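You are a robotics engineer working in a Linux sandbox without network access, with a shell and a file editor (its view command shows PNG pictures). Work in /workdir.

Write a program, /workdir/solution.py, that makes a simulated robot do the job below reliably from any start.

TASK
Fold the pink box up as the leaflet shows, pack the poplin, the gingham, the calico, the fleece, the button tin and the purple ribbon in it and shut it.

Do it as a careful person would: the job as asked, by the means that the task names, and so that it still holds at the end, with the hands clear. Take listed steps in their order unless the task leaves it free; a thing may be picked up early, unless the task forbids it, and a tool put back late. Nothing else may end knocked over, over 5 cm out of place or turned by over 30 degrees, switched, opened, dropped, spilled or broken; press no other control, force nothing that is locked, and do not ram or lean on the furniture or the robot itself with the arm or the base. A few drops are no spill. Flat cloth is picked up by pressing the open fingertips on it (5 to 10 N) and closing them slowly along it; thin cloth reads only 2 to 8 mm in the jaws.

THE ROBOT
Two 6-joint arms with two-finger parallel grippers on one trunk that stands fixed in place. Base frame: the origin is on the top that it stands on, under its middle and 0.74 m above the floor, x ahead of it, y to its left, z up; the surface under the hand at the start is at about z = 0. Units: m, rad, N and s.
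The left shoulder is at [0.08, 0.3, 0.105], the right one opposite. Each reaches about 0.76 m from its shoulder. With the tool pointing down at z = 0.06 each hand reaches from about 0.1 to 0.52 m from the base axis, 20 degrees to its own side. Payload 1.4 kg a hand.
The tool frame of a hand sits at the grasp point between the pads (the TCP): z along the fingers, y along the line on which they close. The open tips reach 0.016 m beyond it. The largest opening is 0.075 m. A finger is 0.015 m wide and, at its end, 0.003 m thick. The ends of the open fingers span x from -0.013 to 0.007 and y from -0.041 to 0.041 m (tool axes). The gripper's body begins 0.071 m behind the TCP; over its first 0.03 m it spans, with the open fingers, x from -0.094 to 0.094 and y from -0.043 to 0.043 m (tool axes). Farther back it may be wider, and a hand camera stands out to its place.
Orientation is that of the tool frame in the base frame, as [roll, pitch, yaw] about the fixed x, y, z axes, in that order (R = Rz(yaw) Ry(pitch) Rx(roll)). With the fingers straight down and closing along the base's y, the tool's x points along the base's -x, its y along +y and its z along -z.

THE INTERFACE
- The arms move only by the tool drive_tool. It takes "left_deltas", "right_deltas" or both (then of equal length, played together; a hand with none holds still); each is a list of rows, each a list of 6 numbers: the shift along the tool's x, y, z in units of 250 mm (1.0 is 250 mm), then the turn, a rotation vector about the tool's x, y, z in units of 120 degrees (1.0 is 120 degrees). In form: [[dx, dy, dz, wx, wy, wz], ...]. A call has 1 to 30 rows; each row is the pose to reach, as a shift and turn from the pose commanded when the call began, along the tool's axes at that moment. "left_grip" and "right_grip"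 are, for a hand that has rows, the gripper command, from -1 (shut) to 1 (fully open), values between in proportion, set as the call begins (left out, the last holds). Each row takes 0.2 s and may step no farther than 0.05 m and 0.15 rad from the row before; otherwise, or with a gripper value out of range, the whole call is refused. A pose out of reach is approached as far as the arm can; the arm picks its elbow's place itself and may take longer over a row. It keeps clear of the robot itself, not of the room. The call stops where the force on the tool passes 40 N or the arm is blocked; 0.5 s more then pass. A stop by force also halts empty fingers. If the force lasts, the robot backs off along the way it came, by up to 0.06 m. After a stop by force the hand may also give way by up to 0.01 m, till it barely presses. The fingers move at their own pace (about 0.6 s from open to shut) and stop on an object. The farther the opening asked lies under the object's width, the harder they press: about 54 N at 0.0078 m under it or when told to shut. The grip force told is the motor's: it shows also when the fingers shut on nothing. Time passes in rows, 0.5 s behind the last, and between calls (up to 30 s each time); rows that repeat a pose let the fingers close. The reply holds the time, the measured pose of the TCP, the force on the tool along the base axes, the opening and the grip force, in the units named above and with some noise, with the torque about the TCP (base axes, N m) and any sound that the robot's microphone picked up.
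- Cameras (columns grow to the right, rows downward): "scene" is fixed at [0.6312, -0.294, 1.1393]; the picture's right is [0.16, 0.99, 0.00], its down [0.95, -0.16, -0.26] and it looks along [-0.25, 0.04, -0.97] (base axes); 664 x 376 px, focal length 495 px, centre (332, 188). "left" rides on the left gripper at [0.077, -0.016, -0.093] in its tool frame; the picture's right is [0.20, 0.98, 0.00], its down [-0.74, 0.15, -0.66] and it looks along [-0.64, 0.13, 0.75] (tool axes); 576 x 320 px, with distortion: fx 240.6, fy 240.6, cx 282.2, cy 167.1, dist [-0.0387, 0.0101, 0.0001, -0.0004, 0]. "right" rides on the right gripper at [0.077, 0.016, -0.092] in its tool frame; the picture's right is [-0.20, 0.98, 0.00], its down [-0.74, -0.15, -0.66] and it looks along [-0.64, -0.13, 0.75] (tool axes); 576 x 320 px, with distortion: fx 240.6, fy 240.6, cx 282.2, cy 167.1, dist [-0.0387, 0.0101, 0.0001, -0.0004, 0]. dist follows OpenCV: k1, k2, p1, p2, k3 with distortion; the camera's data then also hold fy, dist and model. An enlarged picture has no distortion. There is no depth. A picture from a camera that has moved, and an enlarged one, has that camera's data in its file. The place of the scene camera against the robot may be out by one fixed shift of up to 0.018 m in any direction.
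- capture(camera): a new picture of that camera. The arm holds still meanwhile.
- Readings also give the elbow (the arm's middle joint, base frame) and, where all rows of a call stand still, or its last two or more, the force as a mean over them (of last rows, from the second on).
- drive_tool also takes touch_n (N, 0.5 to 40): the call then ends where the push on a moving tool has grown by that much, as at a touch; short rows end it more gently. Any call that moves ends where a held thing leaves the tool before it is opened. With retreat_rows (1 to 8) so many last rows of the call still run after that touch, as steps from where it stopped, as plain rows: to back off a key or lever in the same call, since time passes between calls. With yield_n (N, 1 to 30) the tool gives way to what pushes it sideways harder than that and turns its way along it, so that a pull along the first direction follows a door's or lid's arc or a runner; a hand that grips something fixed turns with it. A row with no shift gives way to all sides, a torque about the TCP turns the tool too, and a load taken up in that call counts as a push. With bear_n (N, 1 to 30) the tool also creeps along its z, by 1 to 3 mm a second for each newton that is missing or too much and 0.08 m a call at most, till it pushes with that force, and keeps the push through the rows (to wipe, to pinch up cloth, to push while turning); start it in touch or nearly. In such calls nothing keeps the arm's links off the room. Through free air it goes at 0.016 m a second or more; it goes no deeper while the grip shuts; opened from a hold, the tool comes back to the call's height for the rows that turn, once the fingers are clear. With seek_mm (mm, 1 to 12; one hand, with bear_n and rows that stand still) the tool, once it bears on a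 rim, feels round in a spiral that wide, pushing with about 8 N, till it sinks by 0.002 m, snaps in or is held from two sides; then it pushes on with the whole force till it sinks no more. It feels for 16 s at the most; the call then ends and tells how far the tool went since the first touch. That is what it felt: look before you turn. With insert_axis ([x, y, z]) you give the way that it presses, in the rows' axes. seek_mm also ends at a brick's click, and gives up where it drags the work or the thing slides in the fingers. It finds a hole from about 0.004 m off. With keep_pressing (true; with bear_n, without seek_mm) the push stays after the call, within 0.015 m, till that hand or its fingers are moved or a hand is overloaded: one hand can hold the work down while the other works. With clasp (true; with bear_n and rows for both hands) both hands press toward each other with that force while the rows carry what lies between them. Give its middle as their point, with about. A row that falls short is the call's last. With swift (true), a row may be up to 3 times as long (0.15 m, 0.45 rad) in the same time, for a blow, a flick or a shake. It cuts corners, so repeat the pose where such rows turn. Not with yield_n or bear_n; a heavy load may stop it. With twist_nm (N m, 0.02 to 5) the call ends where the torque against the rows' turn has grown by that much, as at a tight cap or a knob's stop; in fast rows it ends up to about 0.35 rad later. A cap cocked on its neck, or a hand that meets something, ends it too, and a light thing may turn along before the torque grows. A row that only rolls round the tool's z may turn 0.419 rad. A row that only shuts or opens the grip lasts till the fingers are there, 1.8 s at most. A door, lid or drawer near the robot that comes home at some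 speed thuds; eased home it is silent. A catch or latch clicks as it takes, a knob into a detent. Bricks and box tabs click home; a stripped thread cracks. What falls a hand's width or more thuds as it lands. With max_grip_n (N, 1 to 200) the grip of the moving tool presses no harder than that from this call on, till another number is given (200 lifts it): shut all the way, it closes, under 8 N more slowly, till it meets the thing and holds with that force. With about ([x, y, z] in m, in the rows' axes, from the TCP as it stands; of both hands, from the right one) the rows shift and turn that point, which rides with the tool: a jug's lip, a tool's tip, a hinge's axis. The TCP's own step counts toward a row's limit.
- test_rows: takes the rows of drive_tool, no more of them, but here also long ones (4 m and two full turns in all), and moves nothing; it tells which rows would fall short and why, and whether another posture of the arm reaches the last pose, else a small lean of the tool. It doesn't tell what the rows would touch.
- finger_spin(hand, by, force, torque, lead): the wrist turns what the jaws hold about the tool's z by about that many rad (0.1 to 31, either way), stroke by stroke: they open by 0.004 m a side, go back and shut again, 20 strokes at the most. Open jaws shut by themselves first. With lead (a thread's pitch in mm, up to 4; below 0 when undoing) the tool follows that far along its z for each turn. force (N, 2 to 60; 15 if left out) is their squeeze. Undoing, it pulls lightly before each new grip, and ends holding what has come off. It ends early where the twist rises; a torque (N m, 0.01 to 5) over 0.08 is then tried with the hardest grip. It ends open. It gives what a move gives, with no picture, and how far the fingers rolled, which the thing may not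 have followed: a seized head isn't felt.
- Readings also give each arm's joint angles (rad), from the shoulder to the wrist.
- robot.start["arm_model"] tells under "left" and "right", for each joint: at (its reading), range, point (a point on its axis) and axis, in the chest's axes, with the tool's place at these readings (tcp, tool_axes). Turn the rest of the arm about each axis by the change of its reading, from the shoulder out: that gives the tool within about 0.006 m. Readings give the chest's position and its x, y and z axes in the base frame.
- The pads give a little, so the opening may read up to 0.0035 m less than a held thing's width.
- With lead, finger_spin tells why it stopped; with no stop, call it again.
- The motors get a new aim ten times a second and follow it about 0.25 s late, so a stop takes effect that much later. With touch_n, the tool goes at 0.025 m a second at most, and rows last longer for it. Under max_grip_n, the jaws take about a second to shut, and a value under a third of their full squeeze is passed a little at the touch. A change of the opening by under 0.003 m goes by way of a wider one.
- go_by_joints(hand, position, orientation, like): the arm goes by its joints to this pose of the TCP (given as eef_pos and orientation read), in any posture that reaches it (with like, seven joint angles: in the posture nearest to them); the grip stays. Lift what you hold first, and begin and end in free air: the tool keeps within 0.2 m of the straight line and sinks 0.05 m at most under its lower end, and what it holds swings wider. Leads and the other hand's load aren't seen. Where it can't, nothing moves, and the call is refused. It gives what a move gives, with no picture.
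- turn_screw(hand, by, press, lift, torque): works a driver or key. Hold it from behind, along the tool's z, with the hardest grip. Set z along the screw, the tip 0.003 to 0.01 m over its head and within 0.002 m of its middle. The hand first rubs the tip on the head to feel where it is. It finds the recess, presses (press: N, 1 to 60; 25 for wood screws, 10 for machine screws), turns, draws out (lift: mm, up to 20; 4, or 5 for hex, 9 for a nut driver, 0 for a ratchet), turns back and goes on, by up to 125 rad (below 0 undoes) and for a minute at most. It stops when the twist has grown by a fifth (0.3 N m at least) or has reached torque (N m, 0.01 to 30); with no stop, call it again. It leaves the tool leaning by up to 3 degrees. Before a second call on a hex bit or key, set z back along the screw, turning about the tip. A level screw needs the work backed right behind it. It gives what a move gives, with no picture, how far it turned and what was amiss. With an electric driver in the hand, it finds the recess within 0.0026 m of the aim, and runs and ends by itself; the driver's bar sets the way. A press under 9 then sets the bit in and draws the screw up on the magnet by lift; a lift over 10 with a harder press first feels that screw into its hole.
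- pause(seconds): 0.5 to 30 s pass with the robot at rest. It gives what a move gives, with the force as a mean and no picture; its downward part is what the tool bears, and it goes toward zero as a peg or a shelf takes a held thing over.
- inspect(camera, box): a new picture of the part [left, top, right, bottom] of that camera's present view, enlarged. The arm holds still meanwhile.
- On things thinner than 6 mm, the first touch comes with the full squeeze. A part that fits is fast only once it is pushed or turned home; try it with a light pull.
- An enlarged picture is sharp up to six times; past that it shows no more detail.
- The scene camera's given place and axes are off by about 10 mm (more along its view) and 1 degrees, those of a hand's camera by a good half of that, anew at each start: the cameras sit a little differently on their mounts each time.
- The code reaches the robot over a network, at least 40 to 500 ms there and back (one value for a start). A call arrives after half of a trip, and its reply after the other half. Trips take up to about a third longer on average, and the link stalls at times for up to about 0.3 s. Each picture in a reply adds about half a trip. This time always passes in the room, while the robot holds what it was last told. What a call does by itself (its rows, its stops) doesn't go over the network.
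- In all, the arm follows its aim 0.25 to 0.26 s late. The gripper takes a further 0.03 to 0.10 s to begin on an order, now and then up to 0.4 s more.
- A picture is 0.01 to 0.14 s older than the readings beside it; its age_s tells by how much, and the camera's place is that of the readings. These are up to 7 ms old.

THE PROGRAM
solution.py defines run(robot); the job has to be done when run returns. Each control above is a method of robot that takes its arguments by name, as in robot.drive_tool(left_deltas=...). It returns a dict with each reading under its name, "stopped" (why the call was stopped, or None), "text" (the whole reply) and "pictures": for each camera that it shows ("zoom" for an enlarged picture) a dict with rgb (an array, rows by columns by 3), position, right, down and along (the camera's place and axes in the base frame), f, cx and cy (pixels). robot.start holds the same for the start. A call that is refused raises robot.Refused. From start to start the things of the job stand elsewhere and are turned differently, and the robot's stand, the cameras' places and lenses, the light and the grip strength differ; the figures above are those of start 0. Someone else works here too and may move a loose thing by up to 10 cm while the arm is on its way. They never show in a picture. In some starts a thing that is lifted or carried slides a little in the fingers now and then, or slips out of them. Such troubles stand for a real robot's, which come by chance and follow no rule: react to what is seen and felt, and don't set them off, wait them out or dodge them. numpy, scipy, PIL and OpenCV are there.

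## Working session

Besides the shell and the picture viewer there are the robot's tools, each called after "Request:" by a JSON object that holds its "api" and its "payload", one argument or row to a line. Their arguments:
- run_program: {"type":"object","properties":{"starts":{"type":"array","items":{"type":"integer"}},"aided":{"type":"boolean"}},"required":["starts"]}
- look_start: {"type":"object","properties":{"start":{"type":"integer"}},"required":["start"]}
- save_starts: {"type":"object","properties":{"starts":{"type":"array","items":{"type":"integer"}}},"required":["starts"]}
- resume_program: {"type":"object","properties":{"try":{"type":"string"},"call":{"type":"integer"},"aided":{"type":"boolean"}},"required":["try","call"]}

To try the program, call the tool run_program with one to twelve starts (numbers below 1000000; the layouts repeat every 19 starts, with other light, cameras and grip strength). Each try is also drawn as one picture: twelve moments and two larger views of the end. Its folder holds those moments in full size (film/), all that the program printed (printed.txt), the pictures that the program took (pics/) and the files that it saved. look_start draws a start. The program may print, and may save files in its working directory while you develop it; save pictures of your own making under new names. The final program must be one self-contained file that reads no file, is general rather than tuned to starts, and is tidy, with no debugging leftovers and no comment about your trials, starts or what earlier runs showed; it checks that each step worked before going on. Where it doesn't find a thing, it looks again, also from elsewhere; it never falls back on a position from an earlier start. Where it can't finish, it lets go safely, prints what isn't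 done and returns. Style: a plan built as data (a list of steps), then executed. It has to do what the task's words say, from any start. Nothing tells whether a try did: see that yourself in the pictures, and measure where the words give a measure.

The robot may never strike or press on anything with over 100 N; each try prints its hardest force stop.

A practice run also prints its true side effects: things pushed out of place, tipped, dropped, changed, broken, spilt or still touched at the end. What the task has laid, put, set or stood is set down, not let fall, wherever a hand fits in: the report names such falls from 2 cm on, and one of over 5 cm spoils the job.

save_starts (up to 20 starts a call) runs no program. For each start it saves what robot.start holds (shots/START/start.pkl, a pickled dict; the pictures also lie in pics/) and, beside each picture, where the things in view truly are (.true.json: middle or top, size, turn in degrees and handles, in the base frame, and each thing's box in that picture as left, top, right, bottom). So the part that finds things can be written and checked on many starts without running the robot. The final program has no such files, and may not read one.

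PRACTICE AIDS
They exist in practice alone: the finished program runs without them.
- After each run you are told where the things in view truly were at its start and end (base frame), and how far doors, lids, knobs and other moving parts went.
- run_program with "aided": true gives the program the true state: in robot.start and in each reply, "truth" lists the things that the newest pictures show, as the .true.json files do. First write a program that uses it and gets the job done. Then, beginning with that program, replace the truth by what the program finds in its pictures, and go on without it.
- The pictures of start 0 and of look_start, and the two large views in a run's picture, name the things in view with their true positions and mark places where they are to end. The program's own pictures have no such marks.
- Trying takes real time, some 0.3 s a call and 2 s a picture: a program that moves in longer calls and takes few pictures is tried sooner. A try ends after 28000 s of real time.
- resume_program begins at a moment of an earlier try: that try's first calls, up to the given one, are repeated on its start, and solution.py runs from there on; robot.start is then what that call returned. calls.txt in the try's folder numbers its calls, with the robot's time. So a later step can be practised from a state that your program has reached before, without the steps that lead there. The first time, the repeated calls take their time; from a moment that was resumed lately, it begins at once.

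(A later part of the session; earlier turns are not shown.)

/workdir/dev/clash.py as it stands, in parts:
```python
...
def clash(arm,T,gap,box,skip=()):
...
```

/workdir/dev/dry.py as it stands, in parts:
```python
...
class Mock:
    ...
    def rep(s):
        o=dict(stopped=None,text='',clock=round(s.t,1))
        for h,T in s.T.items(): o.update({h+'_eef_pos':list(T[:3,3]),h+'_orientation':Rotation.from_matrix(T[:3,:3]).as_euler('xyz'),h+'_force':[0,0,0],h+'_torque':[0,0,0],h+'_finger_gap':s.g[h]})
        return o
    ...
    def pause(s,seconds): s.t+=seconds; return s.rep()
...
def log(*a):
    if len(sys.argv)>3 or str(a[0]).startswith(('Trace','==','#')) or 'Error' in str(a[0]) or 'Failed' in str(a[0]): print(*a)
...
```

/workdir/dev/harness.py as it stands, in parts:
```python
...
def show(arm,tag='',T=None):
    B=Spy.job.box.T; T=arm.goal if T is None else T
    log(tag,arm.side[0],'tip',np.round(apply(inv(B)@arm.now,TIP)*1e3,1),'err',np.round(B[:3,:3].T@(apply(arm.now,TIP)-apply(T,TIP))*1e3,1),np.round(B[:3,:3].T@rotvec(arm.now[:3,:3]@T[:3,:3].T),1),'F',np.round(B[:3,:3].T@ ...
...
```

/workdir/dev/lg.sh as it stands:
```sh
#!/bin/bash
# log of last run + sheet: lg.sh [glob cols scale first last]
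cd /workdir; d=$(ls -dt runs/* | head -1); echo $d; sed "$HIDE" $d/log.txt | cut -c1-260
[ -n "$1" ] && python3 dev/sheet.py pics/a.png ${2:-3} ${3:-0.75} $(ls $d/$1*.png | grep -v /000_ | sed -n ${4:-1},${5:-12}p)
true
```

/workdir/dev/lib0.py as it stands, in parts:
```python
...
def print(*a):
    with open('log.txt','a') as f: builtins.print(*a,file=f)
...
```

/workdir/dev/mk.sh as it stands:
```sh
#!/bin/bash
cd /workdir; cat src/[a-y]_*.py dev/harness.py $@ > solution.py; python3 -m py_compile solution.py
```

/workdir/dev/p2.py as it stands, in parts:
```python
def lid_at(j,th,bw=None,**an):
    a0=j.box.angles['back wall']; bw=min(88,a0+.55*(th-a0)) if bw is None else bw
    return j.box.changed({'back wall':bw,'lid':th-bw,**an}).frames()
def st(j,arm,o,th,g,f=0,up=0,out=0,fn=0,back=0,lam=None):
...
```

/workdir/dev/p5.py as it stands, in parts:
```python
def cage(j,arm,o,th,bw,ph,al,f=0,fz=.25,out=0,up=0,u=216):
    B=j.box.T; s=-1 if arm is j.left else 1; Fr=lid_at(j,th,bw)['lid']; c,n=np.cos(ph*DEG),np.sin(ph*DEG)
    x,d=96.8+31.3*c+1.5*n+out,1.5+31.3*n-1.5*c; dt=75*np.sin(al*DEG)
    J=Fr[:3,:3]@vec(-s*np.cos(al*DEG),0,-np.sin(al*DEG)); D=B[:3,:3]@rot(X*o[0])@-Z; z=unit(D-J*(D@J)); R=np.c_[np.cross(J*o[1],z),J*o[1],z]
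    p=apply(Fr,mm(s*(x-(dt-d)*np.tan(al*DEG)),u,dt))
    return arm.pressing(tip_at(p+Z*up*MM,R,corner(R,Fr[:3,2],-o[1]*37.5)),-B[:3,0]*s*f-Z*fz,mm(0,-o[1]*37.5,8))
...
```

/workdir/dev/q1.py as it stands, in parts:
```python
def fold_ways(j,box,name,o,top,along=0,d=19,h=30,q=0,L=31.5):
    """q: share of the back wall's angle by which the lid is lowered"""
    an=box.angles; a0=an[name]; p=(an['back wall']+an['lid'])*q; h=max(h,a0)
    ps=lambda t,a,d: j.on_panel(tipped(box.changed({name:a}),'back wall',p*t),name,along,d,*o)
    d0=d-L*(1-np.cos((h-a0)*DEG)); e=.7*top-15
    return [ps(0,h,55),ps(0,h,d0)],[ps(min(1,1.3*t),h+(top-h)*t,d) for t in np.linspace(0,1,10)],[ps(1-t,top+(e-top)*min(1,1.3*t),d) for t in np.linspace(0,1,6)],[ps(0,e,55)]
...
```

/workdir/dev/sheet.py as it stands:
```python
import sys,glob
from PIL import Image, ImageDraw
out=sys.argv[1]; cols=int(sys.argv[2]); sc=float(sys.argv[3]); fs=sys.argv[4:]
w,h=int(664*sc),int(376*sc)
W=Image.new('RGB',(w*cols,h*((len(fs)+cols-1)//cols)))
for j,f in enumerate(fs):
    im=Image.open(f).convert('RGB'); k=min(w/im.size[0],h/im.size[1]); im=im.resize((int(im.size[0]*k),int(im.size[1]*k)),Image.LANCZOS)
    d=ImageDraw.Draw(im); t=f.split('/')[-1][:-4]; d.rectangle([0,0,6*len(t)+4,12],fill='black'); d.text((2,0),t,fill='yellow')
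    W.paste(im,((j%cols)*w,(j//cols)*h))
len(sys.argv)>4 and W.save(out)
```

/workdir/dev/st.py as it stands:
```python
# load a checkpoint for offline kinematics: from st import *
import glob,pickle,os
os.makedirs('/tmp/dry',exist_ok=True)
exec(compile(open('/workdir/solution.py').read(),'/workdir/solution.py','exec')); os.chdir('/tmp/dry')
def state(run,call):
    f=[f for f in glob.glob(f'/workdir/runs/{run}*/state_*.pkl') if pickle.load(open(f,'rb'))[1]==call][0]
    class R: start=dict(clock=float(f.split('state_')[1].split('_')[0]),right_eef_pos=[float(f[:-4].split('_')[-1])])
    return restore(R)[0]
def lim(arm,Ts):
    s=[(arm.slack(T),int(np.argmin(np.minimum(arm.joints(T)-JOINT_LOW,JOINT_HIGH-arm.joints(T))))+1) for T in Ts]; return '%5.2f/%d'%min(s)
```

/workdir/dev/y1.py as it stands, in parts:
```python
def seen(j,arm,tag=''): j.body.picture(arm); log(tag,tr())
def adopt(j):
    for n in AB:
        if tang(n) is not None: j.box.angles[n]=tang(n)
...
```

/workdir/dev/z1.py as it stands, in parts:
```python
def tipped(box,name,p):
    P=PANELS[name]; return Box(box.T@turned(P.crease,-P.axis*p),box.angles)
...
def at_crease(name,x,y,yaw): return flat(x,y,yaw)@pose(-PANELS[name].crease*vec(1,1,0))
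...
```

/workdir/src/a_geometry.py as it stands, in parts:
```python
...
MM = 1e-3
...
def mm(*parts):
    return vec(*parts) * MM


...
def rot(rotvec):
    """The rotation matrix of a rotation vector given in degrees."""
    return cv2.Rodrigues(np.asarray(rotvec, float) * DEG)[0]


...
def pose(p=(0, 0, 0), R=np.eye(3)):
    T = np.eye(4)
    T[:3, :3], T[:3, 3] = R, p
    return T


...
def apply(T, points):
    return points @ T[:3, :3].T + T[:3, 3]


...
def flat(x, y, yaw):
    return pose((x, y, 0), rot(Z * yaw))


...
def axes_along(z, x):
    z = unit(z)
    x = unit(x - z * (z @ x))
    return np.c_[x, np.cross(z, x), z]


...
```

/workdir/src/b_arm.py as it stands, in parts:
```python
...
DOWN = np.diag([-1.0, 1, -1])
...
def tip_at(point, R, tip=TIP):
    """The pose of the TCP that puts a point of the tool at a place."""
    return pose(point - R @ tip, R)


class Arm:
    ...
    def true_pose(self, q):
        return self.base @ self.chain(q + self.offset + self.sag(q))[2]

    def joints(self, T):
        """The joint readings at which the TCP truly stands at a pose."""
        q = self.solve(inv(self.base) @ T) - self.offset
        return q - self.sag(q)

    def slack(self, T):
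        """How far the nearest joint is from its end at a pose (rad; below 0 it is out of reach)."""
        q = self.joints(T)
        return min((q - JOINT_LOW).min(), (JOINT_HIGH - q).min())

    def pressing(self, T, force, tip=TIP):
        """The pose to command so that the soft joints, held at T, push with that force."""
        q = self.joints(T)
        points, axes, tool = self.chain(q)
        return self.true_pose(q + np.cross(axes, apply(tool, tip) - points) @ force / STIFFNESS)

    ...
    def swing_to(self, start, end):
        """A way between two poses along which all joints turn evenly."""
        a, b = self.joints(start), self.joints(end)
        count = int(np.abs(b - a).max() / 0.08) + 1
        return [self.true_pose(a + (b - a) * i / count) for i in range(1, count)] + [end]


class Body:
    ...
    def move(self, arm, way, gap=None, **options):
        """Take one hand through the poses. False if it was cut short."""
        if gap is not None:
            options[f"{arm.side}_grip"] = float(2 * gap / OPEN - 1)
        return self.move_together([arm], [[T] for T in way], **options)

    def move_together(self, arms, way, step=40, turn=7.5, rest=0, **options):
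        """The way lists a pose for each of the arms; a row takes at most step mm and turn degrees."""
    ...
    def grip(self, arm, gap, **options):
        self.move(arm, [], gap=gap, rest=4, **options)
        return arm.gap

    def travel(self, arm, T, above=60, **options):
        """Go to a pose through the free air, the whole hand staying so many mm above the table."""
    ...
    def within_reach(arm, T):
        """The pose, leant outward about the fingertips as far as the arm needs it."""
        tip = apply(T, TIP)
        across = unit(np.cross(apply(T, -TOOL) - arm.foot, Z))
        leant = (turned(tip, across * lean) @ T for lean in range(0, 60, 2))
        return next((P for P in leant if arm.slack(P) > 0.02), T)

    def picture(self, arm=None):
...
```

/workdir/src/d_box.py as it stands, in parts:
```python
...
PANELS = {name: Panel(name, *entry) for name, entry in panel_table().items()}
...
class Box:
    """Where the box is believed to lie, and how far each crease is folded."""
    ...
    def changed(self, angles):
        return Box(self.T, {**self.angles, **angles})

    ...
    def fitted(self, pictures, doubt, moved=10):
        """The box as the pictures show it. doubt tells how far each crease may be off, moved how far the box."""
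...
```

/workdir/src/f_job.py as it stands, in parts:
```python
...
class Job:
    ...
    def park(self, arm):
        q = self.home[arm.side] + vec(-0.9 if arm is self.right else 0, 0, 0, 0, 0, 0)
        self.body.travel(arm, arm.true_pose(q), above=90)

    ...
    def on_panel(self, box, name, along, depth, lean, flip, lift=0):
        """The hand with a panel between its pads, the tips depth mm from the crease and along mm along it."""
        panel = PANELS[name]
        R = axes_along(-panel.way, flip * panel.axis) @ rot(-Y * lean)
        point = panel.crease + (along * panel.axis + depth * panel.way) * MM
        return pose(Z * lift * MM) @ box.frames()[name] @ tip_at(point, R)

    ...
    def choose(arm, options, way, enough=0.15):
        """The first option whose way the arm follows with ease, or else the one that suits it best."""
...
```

```bash
cd /workdir && cat > /tmp/s1.py <<'EOF'
import sys; sys.path.insert(0,'/workdir/dev')
from st import *
j=state('035',340); an={**j.box.angles,'back wall':34}
def best(arm,box,name,top,**k):
    out=[]
    for l in (0,10,20):
        w=fold_ways(j,box,name,(l,1),top,**k); out.append(' '.join(lim(arm,x) for x in w))
    return ' | '.join(out)
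for yaw in (110,130,150,170):
  for x,y in ((.25,-.5),(.3,-.5),(.3,-.42)):
    print(yaw,x,y,best(j.right,Box(at_crease('flap',x,y,yaw),an),'flap',150,q=1,h=0))
EOF
python3 /tmp/s1.py
```

```text
110 0.25 -0.5  0.16/4 -0.23/4 -0.23/4 -0.41/4 |  0.40/4 -0.09/4 -0.09/4 -0.26/4 |  0.50/5  0.05/4  0.05/4 -0.10/4
110 0.3 -0.5  0.38/4 -0.46/4 -0.46/4 -0.75/4 |  0.53/5 -0.30/4 -0.30/4 -0.46/4 |  0.57/5 -0.14/4 -0.14/4 -0.25/4
110 0.3 -0.42  0.53/5 -0.40/4 -0.40/4 -0.59/4 |  0.56/5 -0.31/4 -0.31/4 -0.46/4 |  0.44/3 -0.22/4 -0.22/4 -0.34/4
130 0.25 -0.5 -0.19/4 -0.01/4 -0.03/4 -0.20/4 |  0.00/4  0.20/4  0.14/4 -0.02/4 |  0.22/4  0.44/4  0.32/4  0.15/4
130 0.3 -0.5 -0.08/4 -0.13/4 -0.16/4 -0.35/4 |  0.18/4  0.07/4  0.04/4 -0.14/4 |  0.47/4  0.30/4  0.25/4  0.08/4
130 0.3 -0.42  0.15/4 -0.20/4 -0.21/4 -0.39/4 |  0.38/4 -0.08/4 -0.08/4 -0.24/4 |  0.50/5  0.06/4  0.06/4 -0.10/4
150 0.25 -0.5 -0.46/4 -0.30/4  0.18/4  0.02/4 | -0.32/4 -0.15/4  0.37/4  0.20/4 | -0.17/4  0.01/4  0.47/5  0.38/4
150 0.3 -0.5 -0.45/4 -0.27/4  0.09/4 -0.07/4 | -0.25/4 -0.07/4  0.31/4  0.14/4 | -0.03/4  0.17/4  0.47/5  0.37/4
150 0.3 -0.42 -0.18/4 -0.01/4 -0.03/4 -0.19/4 | -0.00/4  0.19/4  0.14/4 -0.03/4 |  0.20/4  0.43/4  0.31/4  0.14/4
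170 0.25 -0.5 -0.69/4 -0.50/4  0.39/4  0.21/4 | -0.58/4 -0.40/4  0.48/3  0.38/4 | -0.46/4 -0.29/4  0.26/3  0.55/4
170 0.3 -0.5 -0.86/4 -0.56/4  0.35/4  0.19/4 | -0.62/4 -0.41/4  0.51/5  0.39/4 | -0.44/4 -0.25/4  0.46/3  0.59/4
170 0.3 -0.42 -0.44/4 -0.28/4  0.17/4  0.01/4 | -0.31/4 -0.14/4  0.35/4  0.18/4 | -0.16/4  0.01/4  0.47/5  0.36/4
```

```bash
cd /workdir && cat >> dev/q1.py <<'EOF'
def fold(j,side,name,top,hold,along=0,q=0,h=30):
    arm=getattr(j,side); b=j.body
    ways=lambda o:fold_ways(j,j.box,name,o,top,along,q=q,h=h)
    o=j.choose(arm,[(l*f2,f) for l in (0,5,10,15,20,25,30) for f2 in (1,-1) for f in (1,-1)],lambda o:sum(ways(o)[:3],[]),.08); w=ways(o); log('# fold',name,o,clash(arm,w[0][1],30,j.box,(name,)),clash(arm,w[1][-1],2,tipped(j.box.changed({name:top}),'back wall',q*j.box.angles['back wall']),(name,)))
    b.travel(arm,w[0][0],gap=36,above=45); b.move(arm,w[0],step=15,rest=1); seen(j,arm,'in'); b.grip(arm,0); show(arm,'shut')
    b.move(arm,w[1],step=25,turn=6,rest=1); b.picture(); show(arm,'over'); b.robot.pause(seconds=hold)
    b.move(arm,w[2],rest=1); b.grip(arm,24); b.move(arm,[b.within_reach(arm,w[3][0])]); j.box=j.box.changed({name:.7*top-16})
    j.park(arm); s=b.picture(); adopt(j); j.box=j.box.fitted([s],{n:3 for n,a in j.box.angles.items() if abs(a)>3},15)
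PLAN=[None]*25+[(ease,),(carry,'left side',0,[at_crease('flap',.26,-.49,138)]),(ease,),(bw,76,(10,),15),(fold,'right','flap',150,15,0,1,0),
 (ease,),(carry,'left side',0,[flat(.35,-.3,200)]),(ease,),(carry,'left side',0,[flat(.28,-.185,265)]),(fold,'right','right wing',97,1,0,0,20),(fold,'left','left wing',97,1,0,0,20)]
EOF
dev/mk.sh dev/clash.py dev/y[1-6].py dev/z[1-6].py dev/p[1235].py dev/q1.py && python3 dev/dry.py 035 340
```

```text
== done 25 ease call 341 t 679.7
# carry (20, 1)
== done 26 carry call 352 t 695.2
== done 27 ease call 353 t 695.7
Trace choose:raise Failed(f"the work is out of the {arm.side} arm's reach") < bw:o=j.choose(arm,(1,-1),lambda o:sum(ways(o),[]),.1); w=ways(o); log('#  
 Failed: the work is out of the right arm's reach
```

```bash
cd /workdir && cat > /tmp/s1.py <<'EOF'
import sys; sys.path.insert(0,'/workdir/dev')
from st import *
j=state('035',340); an={**j.box.angles,'left side':89,'right side':89}; arm=j.right
def bwway(box,name,f,t0,top,al=20):
    s=PANELS[name].axis[1]
    ps=lambda p,d=15: j.on_panel(tipped(box,'back wall',p),name,al*s,d,-t0*f*s,f)
    return [ps(0,55)]+[ps(p) for p in np.linspace(0,top,6)]
for top in (80,):
 for yaw in (110,120,130,140,150,160,180,200,220):
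  o=[]
  for x,y in ((.3,-.3),(.35,-.3),(.4,-.3),(.3,-.38),(.35,-.38),(.4,-.38)):
    box=Box(flat(x,y,yaw),an)
    o.append('%5.2f %s %2d %2d'%max((min(arm.slack(T) for T in bwway(box,n,f,t,top)),n[0],f,t) for n in ('left side','right side') for f in (1,-1) for t in (15,25,35,45)))
  print(yaw,o)
EOF
python3 /tmp/s1.py
```

```text
110 [' 0.21 l  1 15', ' 0.11 l  1 15', ' 0.06 r -1 15', ' 0.20 l  1 15', ' 0.20 r -1 15', ' 0.13 r -1 15']
120 [' 0.21 l  1 15', ' 0.11 l  1 15', ' 0.10 r -1 15', ' 0.10 l  1 25', ' 0.18 r -1 15', ' 0.20 r -1 15']
130 [' 0.10 l  1 25', ' 0.24 r -1 15', ' 0.19 r -1 15', ' 0.10 l -1 15', ' 0.13 r -1 25', ' 0.25 r -1 15']
140 [' 0.13 l  1 25', ' 0.15 r -1 25', ' 0.24 r -1 15', ' 0.12 l -1 25', ' 0.10 r -1 35', ' 0.15 r -1 25']
150 [' 0.12 l -1 15', ' 0.11 r -1 35', ' 0.18 r -1 25', ' 0.10 l -1 35', ' 0.10 r  1 15', ' 0.09 r  1 15']
160 [' 0.12 l -1 25', ' 0.11 l -1 25', ' 0.14 r -1 35', ' 0.08 l -1 45', ' 0.06 r  1 25', ' 0.09 r  1 25']
180 [' 0.09 l -1 45', ' 0.10 r  1 35', ' 0.09 r  1 35', ' 0.05 r  1 45', ' 0.04 r  1 45', ' 0.02 r  1 45']
200 [' 0.05 r  1 45', ' 0.01 r  1 45', '-0.05 r  1 45', '-0.10 r  1 45', '-0.17 r  1 45', '-0.29 r  1 45']
220 ['-0.09 r  1 45', '-0.19 r  1 45', '-0.38 r  1 45', '-0.27 r  1 45', '-0.47 r  1 45', '-0.56 l -1 45']
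```

```bash
cd /workdir && sed -i "s/(bw,76,(10,),15),(fold/(bw,78,(10,),15,'right side'),(fold/" dev/q1.py && dev/mk.sh dev/clash.py dev/y[1-6].py dev/z[1-6].py dev/p[1235].py dev/q1.py && python3 dev/dry.py 035 340
```

```text
== done 25 ease call 341 t 679.7
# carry (20, 1)
== done 26 carry call 352 t 695.2
== done 27 ease call 353 t 695.7
# bw -1
== done 28 bw call 368 t 724.1
# fold flap (20, 1) [(13, 'LID', 'finger'), (46, 'FL', 'plate')] [(2, 'LID', 'finger'), (6, 'table', '')]
== done 29 fold call 382 t 762.7
== done 30 ease call 383 t 763.2
# carry (10, 1)
== done 31 carry call 395 t 782.2
== done 32 ease call 396 t 782.7
# carry (0, -1)
== done 33 carry call 408 t 803.9
Trace choose:raise Failed(f"the work is out of the {arm.side} arm's reach") < fold:o=j.choose(arm,[(l*f2,f) for l in (0,5,10,15,20,25,30) for f2 in (1,-1 
 Failed: the work is out of the right arm's reach
```

```bash
cd /workdir && sed -i "s/97,1,0,0,20)/97,1,0,0,33)/g; s/gap=36,above=45/gap=42,above=45/" dev/q1.py && dev/mk.sh dev/clash.py dev/y[1-6].py dev/z[1-6].py dev/p[1235].py dev/q1.py && python3 dev/dry.py 035 340 | tail -5
```

```text
== done 33 carry call 408 t 803.9
# fold right wing (0, 1) [(13, 'LID', 'finger'), (39, 'FL', 'finger')] [(15, 'LID', 'finger'), (28, 'FL', 'finger')]
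== done 34 fold call 422 t 827.9
# fold left wing (0, -1) [(13, 'LID', 'finger'), (39, 'FL', 'finger')] [(15, 'LID', 'finger'), (28, 'FL', 'finger')]
== done 35 fold call 436 t 853.3
```

```bash
cd /workdir && ls -d runs/035* runs/06*
```

```text
runs/035_start15
runs/060_start15
runs/061_start15
runs/062_start15
runs/063_start15
runs/064_start15
runs/065_start15
```

Request:
{"api": "resume_program", "payload": {
  "try": "035_start15",
  "call": 340,
  "aided": true
}}

```text
start 15: the program ran to its end; ended at 872 s after 96 calls; force stops 0; side effects: none; picture: runs/066_start15/film.png
truly, at the start (base frame, m): pink box middle [0.313, -0.298, 0.002], turned 84.0 degrees; poplin middle [0.279, 0.215, 0.016], turned -35.0 degrees; gingham middle [0.367, 0.146, 0.016], turned -40.0 degrees; calico middle [0.231, 0.153, 0.016], turned -41.0 degrees; fleece middle [0.32, 0.084, 0.016], turned -36.0 degrees; button tin middle [0.189, 0.087, 0.017], turned -38.0 degrees; purple ribbon middle [0.268, 0.026, 0.017], turned -38.0 degrees; pink box front wall middle [0.404, -0.308, 0.002], turned to -0.0 degrees (shut 90.0, open 0.0); pink box wall top middle [0.426, -0.311, 0.002], turned to -0.0 degrees (shut 90.0, open 0.0); pink box inner wall middle [0.448, -0.313, 0.002], turned to 0.0 degrees (shut 90.0, open 0.0); pink box right front ear middle [0.418, -0.188, 0.002], turned to 0.0 degrees (shut 90.0, open 0.0); pink box left front ear middle [0.391, -0.429, 0.002], turned to 0.0 degrees (shut 90.0, open 0.0); pink box right side middle [0.326, -0.178, 0.002], turned to 0.0 degrees (shut 90.0, open 0.0); pink box left side middle [0.299, -0.418, 0.002], turned to 0.0 degrees (shut 90.0, open 0.0); pink box back wall middle [0.222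, -0.288, 0.002], turned to -0.0 degrees (shut 90.0, open 0.0); pink box right back ear middle [0.236, -0.168, 0.002], turned to 0.0 degrees (shut 90.0, open 0.0)
truly, at the end (base frame, m): pink box middle [0.281, -0.188, 0.002], turned -95.0 degrees; poplin middle [0.279, 0.215, 0.016], turned -35.0 degrees; pink box inside top [0.283, -0.188, 0.003], turned -95.0 degrees; gingham middle [0.367, 0.146, 0.016], turned -40.0 degrees; calico middle [0.231, 0.153, 0.016], turned -41.0 degrees; fleece middle [0.32, 0.084, 0.016], turned -36.0 degrees; button tin middle [0.189, 0.087, 0.017], turned -38.0 degrees; purple ribbon middle [0.268, 0.026, 0.017], turned -38.0 degrees; leaflet middle [0.065, -0.663, 0.133], turned 91.0 degrees; goods board middle [0.276, 0.119, 0.004], turned -38.0 degrees; pink box right side middle [0.273, -0.289, 0.021], turned to 88.4 degrees (shut 90.0, open 0.0); pink box right lid wing middle [0.428, -0.306, 0.07], turned to 50.4 degrees (shut 90.0, open 0.0); pink box right back ear middle [0.343, -0.273, 0.021], turned to 87.8 degrees (shut 90.0, open 0.0); pink box wall top middle [0.213, -0.182, 0.041], turned to 81.7 degrees (shut 90.0, open 0.0); pink box back wall middle [0.369, -0.195, 0.012], turned to 33.1 degrees (shut 90.0, open 0.0); pink box inner wall middle [0.217, -0.182, 0.022], turned to 97.1 degrees (shut 90.0, open 0.0)
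truly, parts that move: pink box front wall turns from 90 (shut) to 0 (open) degrees: -0 at the start, -0 to 89.3 on the way, 89.3 at the end; pink box wall top turns from 90 (shut) to 0 (open) degrees: -0 at the start, -0 to 81.7 on the way, 81.7 at the end; pink box inner wall turns from 90 (shut) to 0 (open) degrees: 0 at the start, 0 to 97.2 on the way, 97.1 at the end; pink box right front ear turns from 90 (shut) to 0 (open) degrees: 0 at the start, 0 to 89.5 on the way, 89.5 at the end; pink box left front ear turns from 90 (shut) to 0 (open) degrees: 0 at the start, 0 to 89.5 on the way, 89.5 at the end; pink box right side turns from 90 (shut) to 0 (open) degrees: 0 at the start, 0 to 90.9 on the way, 88.4 at the end; pink box left side turns from 90 (shut) to 0 (open) degrees: 0 at the start, 0 to 92 on the way, 88.3 at the end; pink box back wall turns from 90 (shut) to 0 (open) degrees: -0 at the start, -0 to 77 on the way, 33.1 at the end
```

```bash
cd /workdir && HIDE='s/ \(FW\|WT\|IW\|.[FB]E\)[0-9]\S*//g;/^ \[/d;/ease/d;s/ M \[[^]]*\]//' dev/lg.sh 'pics/*' 4 0.5 1 0 2>/dev/null; ls runs/066*/pics | tr '\n' ' '
```

```text
runs/066_start15
resumed 035_start15/state_679.2_0.2659.pkl 679.2
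# carry (20, 1)
shut r tip [-103.    -0.    19.9] err [-0.4 -0.   2.4] [-0.2  0.1 -0.2] F [ 0.2 -0.   0.4] gap 2.1 T[[0.38, -0.315, 0.006] 147.0 3] LS89
 fit 351 E[[ 421.99 -309.66   -0.15] 138.5 477] LS91~2 RS92~2 | T[[0.421, -0.309, 0.002] 138.0 0] RS91
== done 26 carry call 352 t 697.6
# bw -1
shut r tip [102.7  19.5  15.8] err [ 0.2 -0.5 -0.7] [-0.2 -0.2 -0.2] F [-0.2 -0.1  0.3] gap 2.1 T[[0.421, -0.309, 0.005] 138.0 2] RS88
tipped r tip [101.5  77.1  55.6] err [-1.1  1.6  0.5] [ 0.7  0.1 -0.4] F [-0.1  1.3  4. ] gap 2.1 T[[0.38, -0.356, 0.072] 136.0 77] RS88 BW77
held r tip [101.5  77.1  55.6] err [-1.1  1.6  0.5] [ 0.7  0.1 -0.4] F [-0.1  1.3  4. ] gap 2.1 T[[0.38, -0.356, 0.072] 135.0 77] RS88 BW77
after 10 T[[0.421, -0.308, 0.002] 138.0 0] RS88 BW36
 fit 367 E[[ 421.21 -309.19   -0.3 ] 138.4 427] LS91 RS89~2 BW37 | T[[0.421, -0.308, 0.002] 138.0 0] RS88 BW36
== done 28 bw call 368 t 730.3
# fold flap (20, 1) [(13, 'LID', 'finger'), (46, 'FL', 'plate')] [(2, 'LID', 'finger'), (6, 'table', '')]
in T[[0.421, -0.308, 0.002] 138.0 0] BW36
shut r tip [  1.2 226.  114.5] err [ 1.2  1.5 -1. ] [ 0.2 -0.2 -0.1] F [0.4 0.1 0.1] gap 1.8 T[[0.421, -0.308, 0.002] 138.0 0] BW36
over r tip [ -0.7 226.8  11.1] err [-0.7 -0.2  0.1] [-0.4  0.3 -0.2] F [-0.1  1.   1.4] gap 1.8 T[[0.414, -0.319, 0.042] 138.0 35] LS88 RS88 BW34 FL149
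 fit 381 E[[ 422.56 -309.56   -0.29] 137.8 363] LS87~3 RS90~2 BW35 FL90~3 | T[[0.421, -0.308, 0.002] 138.0 0] LS88 BW36 FL90
== done 29 fold call 382 t 771.2
# carry (10, 1)
shut r tip [-102.2    1.7   14.5] err [ 0.4  1.7 -3. ] [ 0.  -0.5 -0.1] F [-2.  -1.1  0.1] gap 2.1 T[[0.422, -0.308, 0.007] 137.0 3] LS88 BW36
 fit 394 E[[ 351.38 -296.05   -0.08] -160.1 295] LS91~2 RS91~2 BW35 FL90~3 | T[[0.351, -0.295, 0.002] -160.0 0] LS88 BW35
== done 31 carry call 395 t 793.2
# carry (0, -1)
shut r tip [-103.7    0.2   17.2] err [-1.1  0.2 -0.2] [-0.1  0.1 -0.1] F [-0.9  0.3  0.3] gap 2.1 T[[0.353, -0.295, 0.005] -160.0 2] LS88 BW35
 fit 407 E[[ 281.89 -183.32   -0.15] -95.2 488] LS89~2 RS91 BW34 FL90~3 | T[[0.282, -0.182, 0.002] -96.0 0] LS88 BW34
== done 33 carry call 408 t 817.9
# fold right wing (0, 1) [(13, 'LID', 'finger'), (39, 'FL', 'finger')] [(15, 'LID', 'finger'), (28, 'FL', 'finger')]
in T[[0.282, -0.182, 0.002] -96.0 0] RS88 BW34 FL89
shut r tip [107.  156.5  68.9] err [-1.8 -0.6  0.1] [-0.7  1.  -0.4] F [1.  0.7 0.5] gap 1.8 T[[0.282, -0.173, 0.006] -96.0 3] RS88 BW34 RW32 FL89
over r tip [ 91.4 151.4  78.4] err [-3.1  0.6  0.5] [0.3 1.4 0.5] F [-0.2 -0.8  1. ] gap 1.8 T[[0.284, -0.175, 0.005] -97.0 2] RS88 BW34 RW94 FL89
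 fit 421 E[[ 278.76 -183.03   -0.16] -94.4 379] LS91~2 RS90~2 BW33 RW52~2 FL90~3 | T[[0.28, -0.181, 0.002] -95.0 0] LS88 RS88 BW34 RW50
== done 34 fold call 422 t 844.1
# fold left wing (5, -1) [(13, 'LID', 'finger'), (37, 'FL', 'finger')] [(14, 'LID', 'finger'), (33, 'FL', 'finger')]
in T[[0.28, -0.181, 0.002] -95.0 0] LS88 BW34 FL89
shut l tip [-107.9  157.5   69.5] err [ 0.7 -1.3  3.1] [ 0.1 -0.5 -0.6] F [-0.5 -0.6  0.6] gap 2.1 T[[0.279, -0.188, 0.006] -95.0 3] LS88 BW34 LW31 FL89
over l tip [-89.6 154.3  78.9] err [4.9 1.5 3.1] [ 0.3 -1.7 -0. ] F [-2.5 -1.6  0.2] gap 1.8 T[[0.281, -0.189, 0.004] -94.0 2] LS88 BW34 LW94 RW50 FL89
 fit 435 E[[ 279.57 -189.45   -0.17] -94.6 378] LS92~2 RS88~2 BW33 LW53~3 RW52~2 FL90~3 | T[[0.281, -0.188, 0.002] -95.0 0] RS88 BW33 RW50
== done 35 fold call 436 t 872.2
397_scene.json 397_scene.png 399_right.json 399_right.png 406_scene.json 406_scene.png 410_scene.json 410_scene.png 413_scene.json 413_scene.png 415_right.json 415_right.png 420_right.json 420_right.png 423_scene.json 423_scene.png 429_scene.json 429_scene.png 440_scene.json 440_scene.png 442_right.json 442_right.png 453_scene.json 453_scene.png 455_right.json 455_right.png 460_right.json 460_right.png 463_scene.json 463_scene.png 469_scene.json 469_scene.png 474_left.json 474_left.png 477_scene.json 477_scene.png 483_scene.json 483_scene.png 
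```

```bash
cd /workdir && cat > dev/q2.py <<'EOF'
def holder(j,l,d,f=0,x=-62,y=-65,tool=mm(-13,0,9)): B=j.box.T; R=B[:3,:3]@rot(X*l)@axes_along(-Z,Y); return j.left.pressing(tip_at(apply(B,mm(x,y,42.5))-R[:,2]*d*MM,R,tool),-Z*f)
def swing4(j,t1=147):
    b=j.body; B=j.box.T; L,Rr=j.left,j.right; a0=j.box.angles['back wall']+j.box.angles['lid']
    l=j.choose(L,(30,35,40),lambda l:[holder(j,l,0,5),holder(j,l,40)],.06); log('# hold',l,L.slack(holder(j,l,0)))
    cg=lambda a,o,fz=.6,**k: cage(j,a,o,t1,88,50,25,0,fz,**{'out':8,**k})
    way=lambda a,o:[st(j,a,o,a0,75,up=55,back=20),st(j,a,o,a0,75,back=20)]+[st(j,a,o,th,75,fn=.7*min(1,(th-a0)/60)) for th in np.linspace(a0,135,13)]+[cg(a,o)]
    end=lambda a,o:[cg(a,o,up=30),cage(j,a,o,134,78,99,33,2.8),cage(j,a,o,157,88,99,33,2.8)]
    opts=[(l,f,l2) for l2 in (0,10,15,20,25,30,35,40,45) for l in (0,10) for f in (-1,1)]
    j.os={'left':j.choose(L,opts,lambda o:end(L,o),.06),'right':j.choose(Rr,opts,lambda o:way(Rr,o)+end(Rr,o),.06)}; log('#',j.os)
    w=way(Rr,j.os['right']); b.travel(Rr,w[0],gap=75)
    b.travel(L,holder(j,l,40),gap=50); b.move(L,[holder(j,l,0),holder(j,l,0,5)],step=12,rest=1); show(L,'hold',holder(j,l,0))
    b.move(Rr,w[1:],step=12,rest=1); rep(j,'up',[(Rr,cg(Rr,j.os['right'],0))],L)
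    o=j.os['left']; out=pose(B[:3,:3]@mm(-130,0,10))
    b.move(L,[holder(j,l,0),holder(j,l,40),out@holder(j,l,40)],step=15); rep(j,'free',[(Rr,cg(Rr,j.os['right'],0))],L)
    b.move(L,L.swing_to(L.goal,cg(L,o,0,up=20,out=110))+[cg(L,o,0,up=20),cg(L,o,0)],gap=75,step=20)
    rep(j,'both',[(a,cg(a,j.os[a.side],0)) for a in b.arms],L)
def wings4(j,t0=134,t1=157):
    b=j.body; L=j.left; j.bias=bias={a.side:np.zeros(6) for a in b.arms}
    go=lambda *a,**k:cgo(j,*a,**k)
    go(147,88,50,25,0,0,.6,out=8); go(147,88,50,25,0,1,.4,out=6); go(147,86,55,25,1.8,0); go(138,80,62,28,2,0); go(135,78,75,31,2.2,0); go(t0,78,88,33,2.5,0); go(t0,78,99,33,2.8); go(145,82,99,33,2.8,0); go(t1,84,99,33,2.8)
def cgo(j,th,bw,ph,al,f,tag=1,servo=0,**k):
    b=j.body; want=[cage(j,a,j.os[a.side],th,bw,ph,al,0,**{**k,'fz':0}) for a in b.arms]
    b.move_together(b.arms,[[a.true_pose(a.joints(cage(j,a,j.os[a.side],th,bw,ph,al,f,**k))+j.bias[a.side]) for a in b.arms]],step=5,turn=2,rest=1)
    for a,T in zip(b.arms,want): j.bias[a.side]+=servo*(a.joints(T)-a.joints(a.now))
    if tag: rep(j,(th,ph,al),zip(b.arms,want),j.left,j.right)
def push(j):
    go=lambda *a,**k:cgo(j,*a,**k); b=j.body
    go(159,84,90,28,0,0,out=12,fz=1)
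    for th,fz in ((164,1.2),(168,1.3),(172,1.4),(180,1.6),(180,3)): go(th,84,90,24,0,out=14,fz=fz)
    b.robot.pause(seconds=15)
    go(180,88,90,24,0,out=16,up=50); b.robot.pause(seconds=30); rep(j,'30 s',[(j.left,None)],j.left,j.right)
PLAN[36:]=[(pack,'poplin',(58,5,3)),(pack,'gingham',(0,5,3)),(pack,'calico',(58,5,19)),(pack,'fleece',(0,5,19)),(pack,'button tin',(-58,-20,3)),(pack,'purple ribbon',(-58,32,3)),(swing4,),(wings4,),(push,)]
EOF
dev/mk.sh dev/clash.py dev/y[1-6].py dev/z[1-6].py dev/p[1235].py dev/q[12].py && python3 dev/dry.py 066 436 | tail -22
```

```text
# shift poplin left (-10, 0, 0)
# shift poplin right (0, 0, 0)
== done 36 pack call 458 t 917.0
# shift gingham left (-10, 0, 0)
# shift gingham right (0, 0, 0)
== done 37 pack call 480 t 961.6
# shift calico right (0, 0, 0)
== done 38 pack call 492 t 988.3
# shift fleece right (0, 0, 0)
== done 39 pack call 503 t 1012.5
# shift button tin right (0, 0, 0)
== done 40 pack call 515 t 1039.0
# shift purple ribbon right (0, 0, 0)
== done 41 pack call 526 t 1062.6
# hold 30 0.2589969033568702
# {'left': (0, -1, 0), 'right': (0, 1, 10)}
== done 42 swing4 call 545 t 1102.9
== done 43 wings4 call 570 t 1133.0
== done 44 push call 615 t 1212.1
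```

Request:
{"api": "resume_program", "payload": {
  "try": "066_start15",
  "call": 436,
  "aided": true
}}

```text
start 15: the program ran to its end; ended at 1218 s after 179 calls; force stops 0; side effects: none; picture: runs/067_start15/film.png
truly, at the start (base frame, m): pink box middle [0.313, -0.298, 0.002], turned 84.0 degrees; poplin middle [0.279, 0.215, 0.016], turned -35.0 degrees; gingham middle [0.367, 0.146, 0.016], turned -40.0 degrees; calico middle [0.231, 0.153, 0.016], turned -41.0 degrees; fleece middle [0.32, 0.084, 0.016], turned -36.0 degrees; button tin middle [0.189, 0.087, 0.017], turned -38.0 degrees; purple ribbon middle [0.268, 0.026, 0.017], turned -38.0 degrees; pink box front wall middle [0.404, -0.308, 0.002], turned to -0.0 degrees (shut 90.0, open 0.0); pink box wall top middle [0.426, -0.311, 0.002], turned to -0.0 degrees (shut 90.0, open 0.0); pink box inner wall middle [0.448, -0.313, 0.002], turned to 0.0 degrees (shut 90.0, open 0.0); pink box right front ear middle [0.418, -0.188, 0.002], turned to 0.0 degrees (shut 90.0, open 0.0); pink box left front ear middle [0.391, -0.429, 0.002], turned to 0.0 degrees (shut 90.0, open 0.0); pink box right side middle [0.326, -0.178, 0.002], turned to 0.0 degrees (shut 90.0, open 0.0); pink box left side middle [0.299, -0.418, 0.002], turned to 0.0 degrees (shut 90.0, open 0.0); pink box back wall middle [0.222, -0.288, 0.002], turned to -0.0 degrees (shut 90.0, open 0.0); pink box right back ear middle [0.236, -0.168, 0.002], turned to 0.0 degrees (shut 90.0, open 0.0)
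truly, at the end (base frame, m): pink box middle [0.259, -0.184, 0.002], turned -102.0 degrees; pink box left lid wing middle [0.279, -0.088, 0.043], turned to 86.3 degrees (shut 90.0, open 0.0); pink box right lid wing middle [0.24, -0.28, 0.043], turned to 86.3 degrees (shut 90.0, open 0.0); pink box left side middle [0.279, -0.084, 0.021], turned to 88.6 degrees (shut 90.0, open 0.0); pink box right side middle [0.238, -0.284, 0.021], turned to 88.6 degrees (shut 90.0, open 0.0); pink box left front ear middle [0.207, -0.094, 0.022], turned to 89.5 degrees (shut 90.0, open 0.0); pink box lid middle [0.265, -0.185, 0.056], turned to 75.6 degrees (shut 90.0, open 0.0); pink box right back ear middle [0.31, -0.275, 0.021], turned to 90.0 degrees (shut 90.0, open 0.0); pink box right front ear middle [0.176, -0.246, 0.022], turned to 89.5 degrees (shut 90.0, open 0.0); pink box lid flap middle [0.198, -0.171, 0.057], turned to 89.2 degrees (shut 90.0, open 0.0); pink box left back ear middle [0.341, -0.119, 0.021], turned to 90.0 degrees (shut 90.0, open 0.0); pink box wall top middle [0.191, -0.17, 0.041], turned to 88.4 degrees (shut 90.0, open 0.0); pink box inner wall middle [0.195, -0.171, 0.022], turned to 90.5 degrees (shut 90.0, open 0.0); pink box front wall middle [0.188, -0.169, 0.021], turned to 89.2 degrees (shut 90.0, open 0.0); pink box back wall middle [0.329, -0.198, 0.021], turned to 90.6 degrees (shut 90.0, open 0.0); goods board middle [0.276, 0.119, 0.004], turned -38.0 degrees
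truly, parts that move: pink box front wall turns from 90 (shut) to 0 (open) degrees: -0 at the start, -0 to 89.3 on the way, 89.2 at the end; pink box wall top turns from 90 (shut) to 0 (open) degrees: -0 at the start, -0 to 88.4 on the way, 88.4 at the end; pink box inner wall turns from 90 (shut) to 0 (open) degrees: 0 at the start, 0 to 97.2 on the way, 90.5 at the end; pink box right front ear turns from 90 (shut) to 0 (open) degrees: 0 at the start, 0 to 89.5 on the way, 89.5 at the end; pink box left front ear turns from 90 (shut) to 0 (open) degrees: 0 at the start, 0 to 89.5 on the way, 89.5 at the end; pink box right side turns from 90 (shut) to 0 (open) degrees: 0 at the start, 0 to 90.9 on the way, 88.6 at the end; pink box left side turns from 90 (shut) to 0 (open) degrees: 0 at the start, 0 to 92 on the way, 88.6 at the end; pink box back wall turns from 90 (shut) to 0 (open) degrees: -0 at the start, -0 to 90.6 on the way, 90.6 at the end
```

```bash
cd /workdir && HIDE='s/ \(FW\|WT\|IW\|.[FB]E\)[0-9]\S*//g;/^ \[/d;/ease/d;s/ M \[[^]]*\]//;1,/done 41/d' dev/lg.sh; python3 dev/sheet.py pics/a.png 3 0.75 $(ls runs/067*/pics/*left.png | tail -9)
```

```text
runs/067_start15
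# hold 30 0.26
# {'left': (0, -1, 0), 'right': (0, 1, 10)}
hold l tip [-61.8 -54.2  41.9] err [ 0.2 -4.  -1. ] [-0.8  0.  -0. ] F [ 0.  -0.3  4.5] gap 50.4 T[[0.281, -0.188, 0.002] -95.0 0] LS88 RW50 FL89
up r tip [89.9 -3.8 88.2] err [-0.5 12.9  2.5] [ 2.4  0.7 -0.8] F [0.2 1.9 1.9] gap 75.0 T[[0.281, -0.188, 0.002] -95.0 0] LS88 RS88 LW49 RW49 FL89
free r tip [89.9 -4.1 88. ] err [-0.6 12.6  2.3] [ 2.4  0.7 -0.8] F [0.3 1.5 1.7] gap 75.0 T[[0.281, -0.188, 0.002] -95.0 0] RS88 LID50 LW48 RW48 FL89
both l tip [-89.6 -13.8  92.7] err [0.9 2.9 6.9] [ 0.7 -0.8  0.1] F [-0.1  0.1  0.6] gap 75.0 T[[0.279, -0.187, 0.002] -95.0 0] LS88 RS88 LID51 LW47 RW47 FL89
both r tip [89.6 -6.4 87.6] err [-0.9 10.3  1.8] [ 1.9  0.7 -0.8] F [0.3 1.1 1.2] gap 74.7 
== done 42 swing4 call 545 t 1118.5
(147, 50, 25) l tip [-88.9 -16.   86.2] err [-0.4  0.8  0.5] [ 0.2 -0.2 -0. ] F [-0.4 -0.1  0.1] gap 75.0 T[[0.267, -0.187, 0.002] -97.0 0] LS88 RS88 LID51 LW46 RW46 FL89
(147, 50, 25) r tip [ 88.6 -16.6  84.8] err [ 0.2  0.2 -0.9] [-0.1  0.3 -0.3] F [0.3 0.8 0.5] gap 74.7 
(134, 99, 33) l tip [-66.7  -1.2  97.1] err [-7.1 -0.1 -5.1] [-0.4  1.4  0.3] F [-4.1 -0.7 -0.4] gap 75.0 T[[0.266, -0.186, 0.002] -98.0 0] LS88 RS88 BW86 LID43 LW84 RW93 FL89
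(134, 99, 33) r tip [62.7 -5.2 99.9] err [ 3.1 -4.1 -2.4] [-0.9 -0.7  0.1] F [3.8 0.4 1.1] gap 75.0 
(157, 99, 33) l tip [-57.9 -17.6  62.1] err [ 0.5  4.7 -1.7] [0.4 0.4 0.8] F [-2.5  0.9  0.3] gap 75.0 T[[0.271, -0.19, 0.004] -101.0 2] LS88 RS88 BW91 LID66 LW90 RW104 FL89
(157, 99, 33) r tip [ 60.4 -28.   64. ] err [ 2.1 -5.7  0.1] [-0.9 -0.9  0.4] F [ 2.9 -0.   1.8] gap 75.0 
== done 43 wings4 call 570 t 1140.5
(164, 90, 24) l tip [-75.3 -22.2  57.2] err [4.6 0.6 1.3] [-0.  -0.8  0.4] F [ 0.1 -0.4  0.8] gap 75.0 T[[0.267, -0.188, 0.002] -101.0 0] LS88 RS88 BW91 LID70 LW86 RW86 FL89
(164, 90, 24) r tip [ 76.9 -28.2  56.6] err [-3.  -5.3  0.6] [-1.   0.9 -0.1] F [-0.3 -0.1  1. ] gap 75.0 
(168, 90, 24) l tip [-76.  -23.   50.7] err [3.7 0.7 2.2] [ 0.  -0.6  0.4] F [ 0.8 -0.3  1.3] gap 75.0 T[[0.267, -0.188, 0.002] -101.0 0] LS88 RS88 BW91 LID74 LW86 RW86 FL89
(168, 90, 24) r tip [ 77.6 -28.9  50.2] err [-2.2 -5.2  1.7] [-1.   0.6 -0.2] F [-0.3  0.2  1.1] gap 74.7 
(172, 90, 24) l tip [-75.7 -23.1  47.3] err [3.8 0.9 6.2] [ 0.3 -1.   0.3] F [-0.8 -0.   3. ] gap 75.0 T[[0.267, -0.188, 0.002] -101.0 0] LS88 RS88 BW91 LID75 LW86 RW86 FL89
(172, 90, 24) r tip [ 77.8 -28.3  46.5] err [-1.7 -4.3  5.5] [-0.8  0.7 -0.4] F [ 1.5 -0.3  5.9] gap 75.0 
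(180, 90, 24) l tip [-73.2 -24.6  45.3] err [ 5.9 18.5 19. ] [ 2.3 -2.9  2.1] F [-3.6  2.6  8.4] gap 75.0 T[[0.267, -0.188, 0.001] -101.0 0] LS88 RS88 BW91 LID76 LW86 RW86 FL89
(180, 90, 24) r tip [ 77.1 -27.2  44.8] err [-2.  15.8 18.5] [ 3.5  2.  -2. ] F [ 8.6  3.  17.4] gap 74.7 
(180, 90, 24) l tip [-73.4 -25.   44.9] err [ 5.7 18.1 18.7] [ 2.2 -2.9  2.2] F [-3.9  3.3  9.8] gap 75.0 T[[0.267, -0.188, 0.001] -101.0 0] LS88 RS88 BW91 LID76 LW86 RW86 FL89
(180, 90, 24) r tip [ 77.  -27.3  44.5] err [-2.1 15.7 18.2] [ 3.6  2.  -1.7] F [ 8.9  2.2 18.9] gap 74.7 
(180, 90, 24) l tip [-83.1 -28.5  70. ] err [-2.  -2.7 -6.4] [-0.4  0.9  0.2] F [-0.5 -0.3 -0.1] gap 75.0 T[[0.259, -0.184, 0.002] -102.0 0] LS89 RS89 BW91 LID76 LW86 RW86 FL89
(180, 90, 24) r tip [ 80.  -31.4  75.9] err [-1.  -5.7 -0.5] [-0.9 -0.1  0.5] F [-0.1 -0.3 -0.3] gap 74.7 
30 s l tip [-83.  -27.9  70.6] err [-0.5  0.3 -1.7] [0.2 0.  0.2] F [-0.4 -0.  -0.6] gap 75.0 T[[0.259, -0.184, 0.002] -102.0 0] LS89 RS89 BW91 LID76 LW86 RW86 FL89
== done 44 push call 615 t 1218.4
```

View /workdir/pics/a.png

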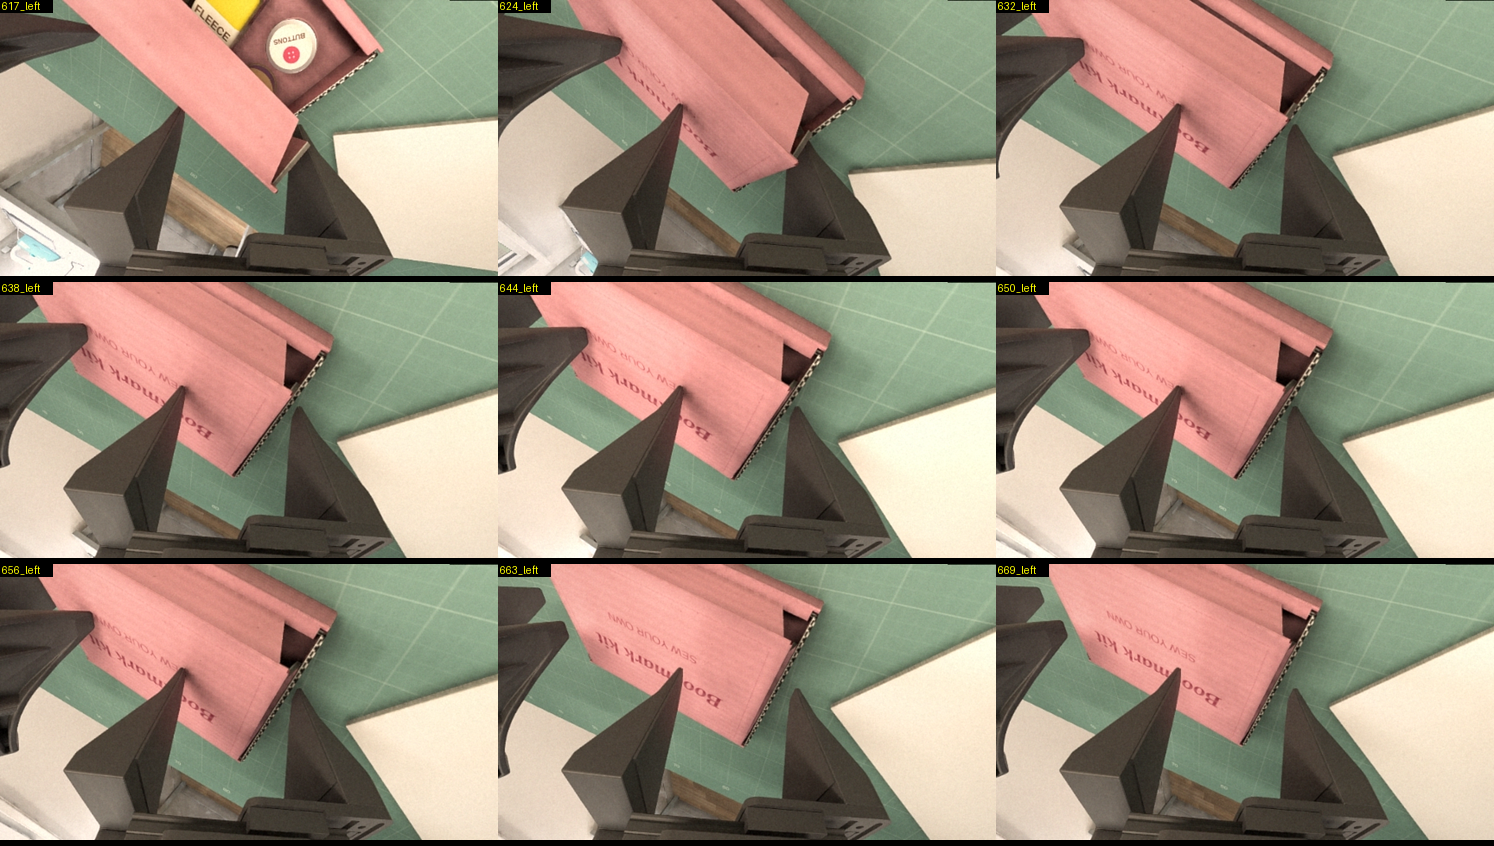

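```bash
cd /workdir && cat > dev/q3.py <<'EOF'
def uncage(j):
    go=lambda *a,**k:cgo(j,*a,**k); b=j.body
    go(157,88,90,30,0,0,out=12); go(157,88,90,27,0,0,out=16,up=45)
    j.park(j.left)
    b.move(j.right,[b.within_reach(j.right,j.box.T@pose(mm(110,-40,130),rot(Z*90)@DOWN))])
    s=b.picture(); adopt(j); p=b.picture(j.right); adopt(j)
    j.box=j.box.fitted([s,p],{n:3 for n,a in j.box.angles.items() if abs(a)>3},20)
def notch(j,sp,th,push=0,fz=0,up=0,G=48,lean=12):
    B=j.box.T; F=lid_at(j,th,90)['flap']; R=B[:3,:3]@rot(X*lean)@rot(Z*sp)@DOWN; s=np.sign(R[:,1]@B[:3,1])
    return j.right.pressing(tip_at(apply(F,mm(0,243.4+20.5,0))+B[:3,:3]@mm(0,push,up),R,mm(0,-s*G/2,16)),-Z*fz,mm(0,s*G/2,16))
def tuck(j):
    b=j.body; a=j.right; t0=j.box.angles['back wall']+j.box.angles['lid']
    sp=j.choose(a,(0,180),lambda s:[notch(j,s,t0,-10,0,35),notch(j,s,170,12,3)])
    b.move(a,a.swing_to(a.goal,notch(j,sp,t0,-10,0,45))+[notch(j,sp,t0,-10)],gap=48,step=20)
    for th,p,f in ((162,-6,2),(162,5,2),(163,12,2.5),(166,13,2.5),(170,13,3)):
        b.move(a,[notch(j,sp,th,p,f)],step=5,rest=1); rep(j,(th,p),[(a,notch(j,sp,th,p))],a)
    b.move(a,[notch(j,sp,169,0),notch(j,sp,169,-3,0,35)],step=8); rep(j,'off',[(a,None)],a)
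def home(j):
    b=j.body; a=j.right; B=j.box.T
    at=lambda z,f=0: a.pressing(B@tip_at(mm(0,-45,z),rot(Z*90)@DOWN),-Z*f)
    b.move(a,a.swing_to(a.goal,at(85)),gap=60)
    for z,f in ((55,2),(42,2),(42,8)): b.move(a,[at(z,f)],step=6,rest=1); rep(j,(z,f),[(a,at(z))],a)
    b.robot.pause(seconds=20); b.move(a,[at(42),at(110)],step=10); rep(j,'off',[(a,None)],a)
    for i in range(3): b.robot.pause(seconds=30); rep(j,'30 s',[(a,None)],a)
PLAN[44:]=[(uncage,),(tuck,),(home,)]
EOF
dev/mk.sh dev/clash.py dev/y[1-6].py dev/z[1-6].py dev/p[1235].py dev/q[123].py && python3 dev/dry.py 067 570 | tail -22
```

```text
== done 44 uncage call 578 t 1157.7
== done 45 tuck call 605 t 1185.0
== done 46 home call 636 t 1310.1
```

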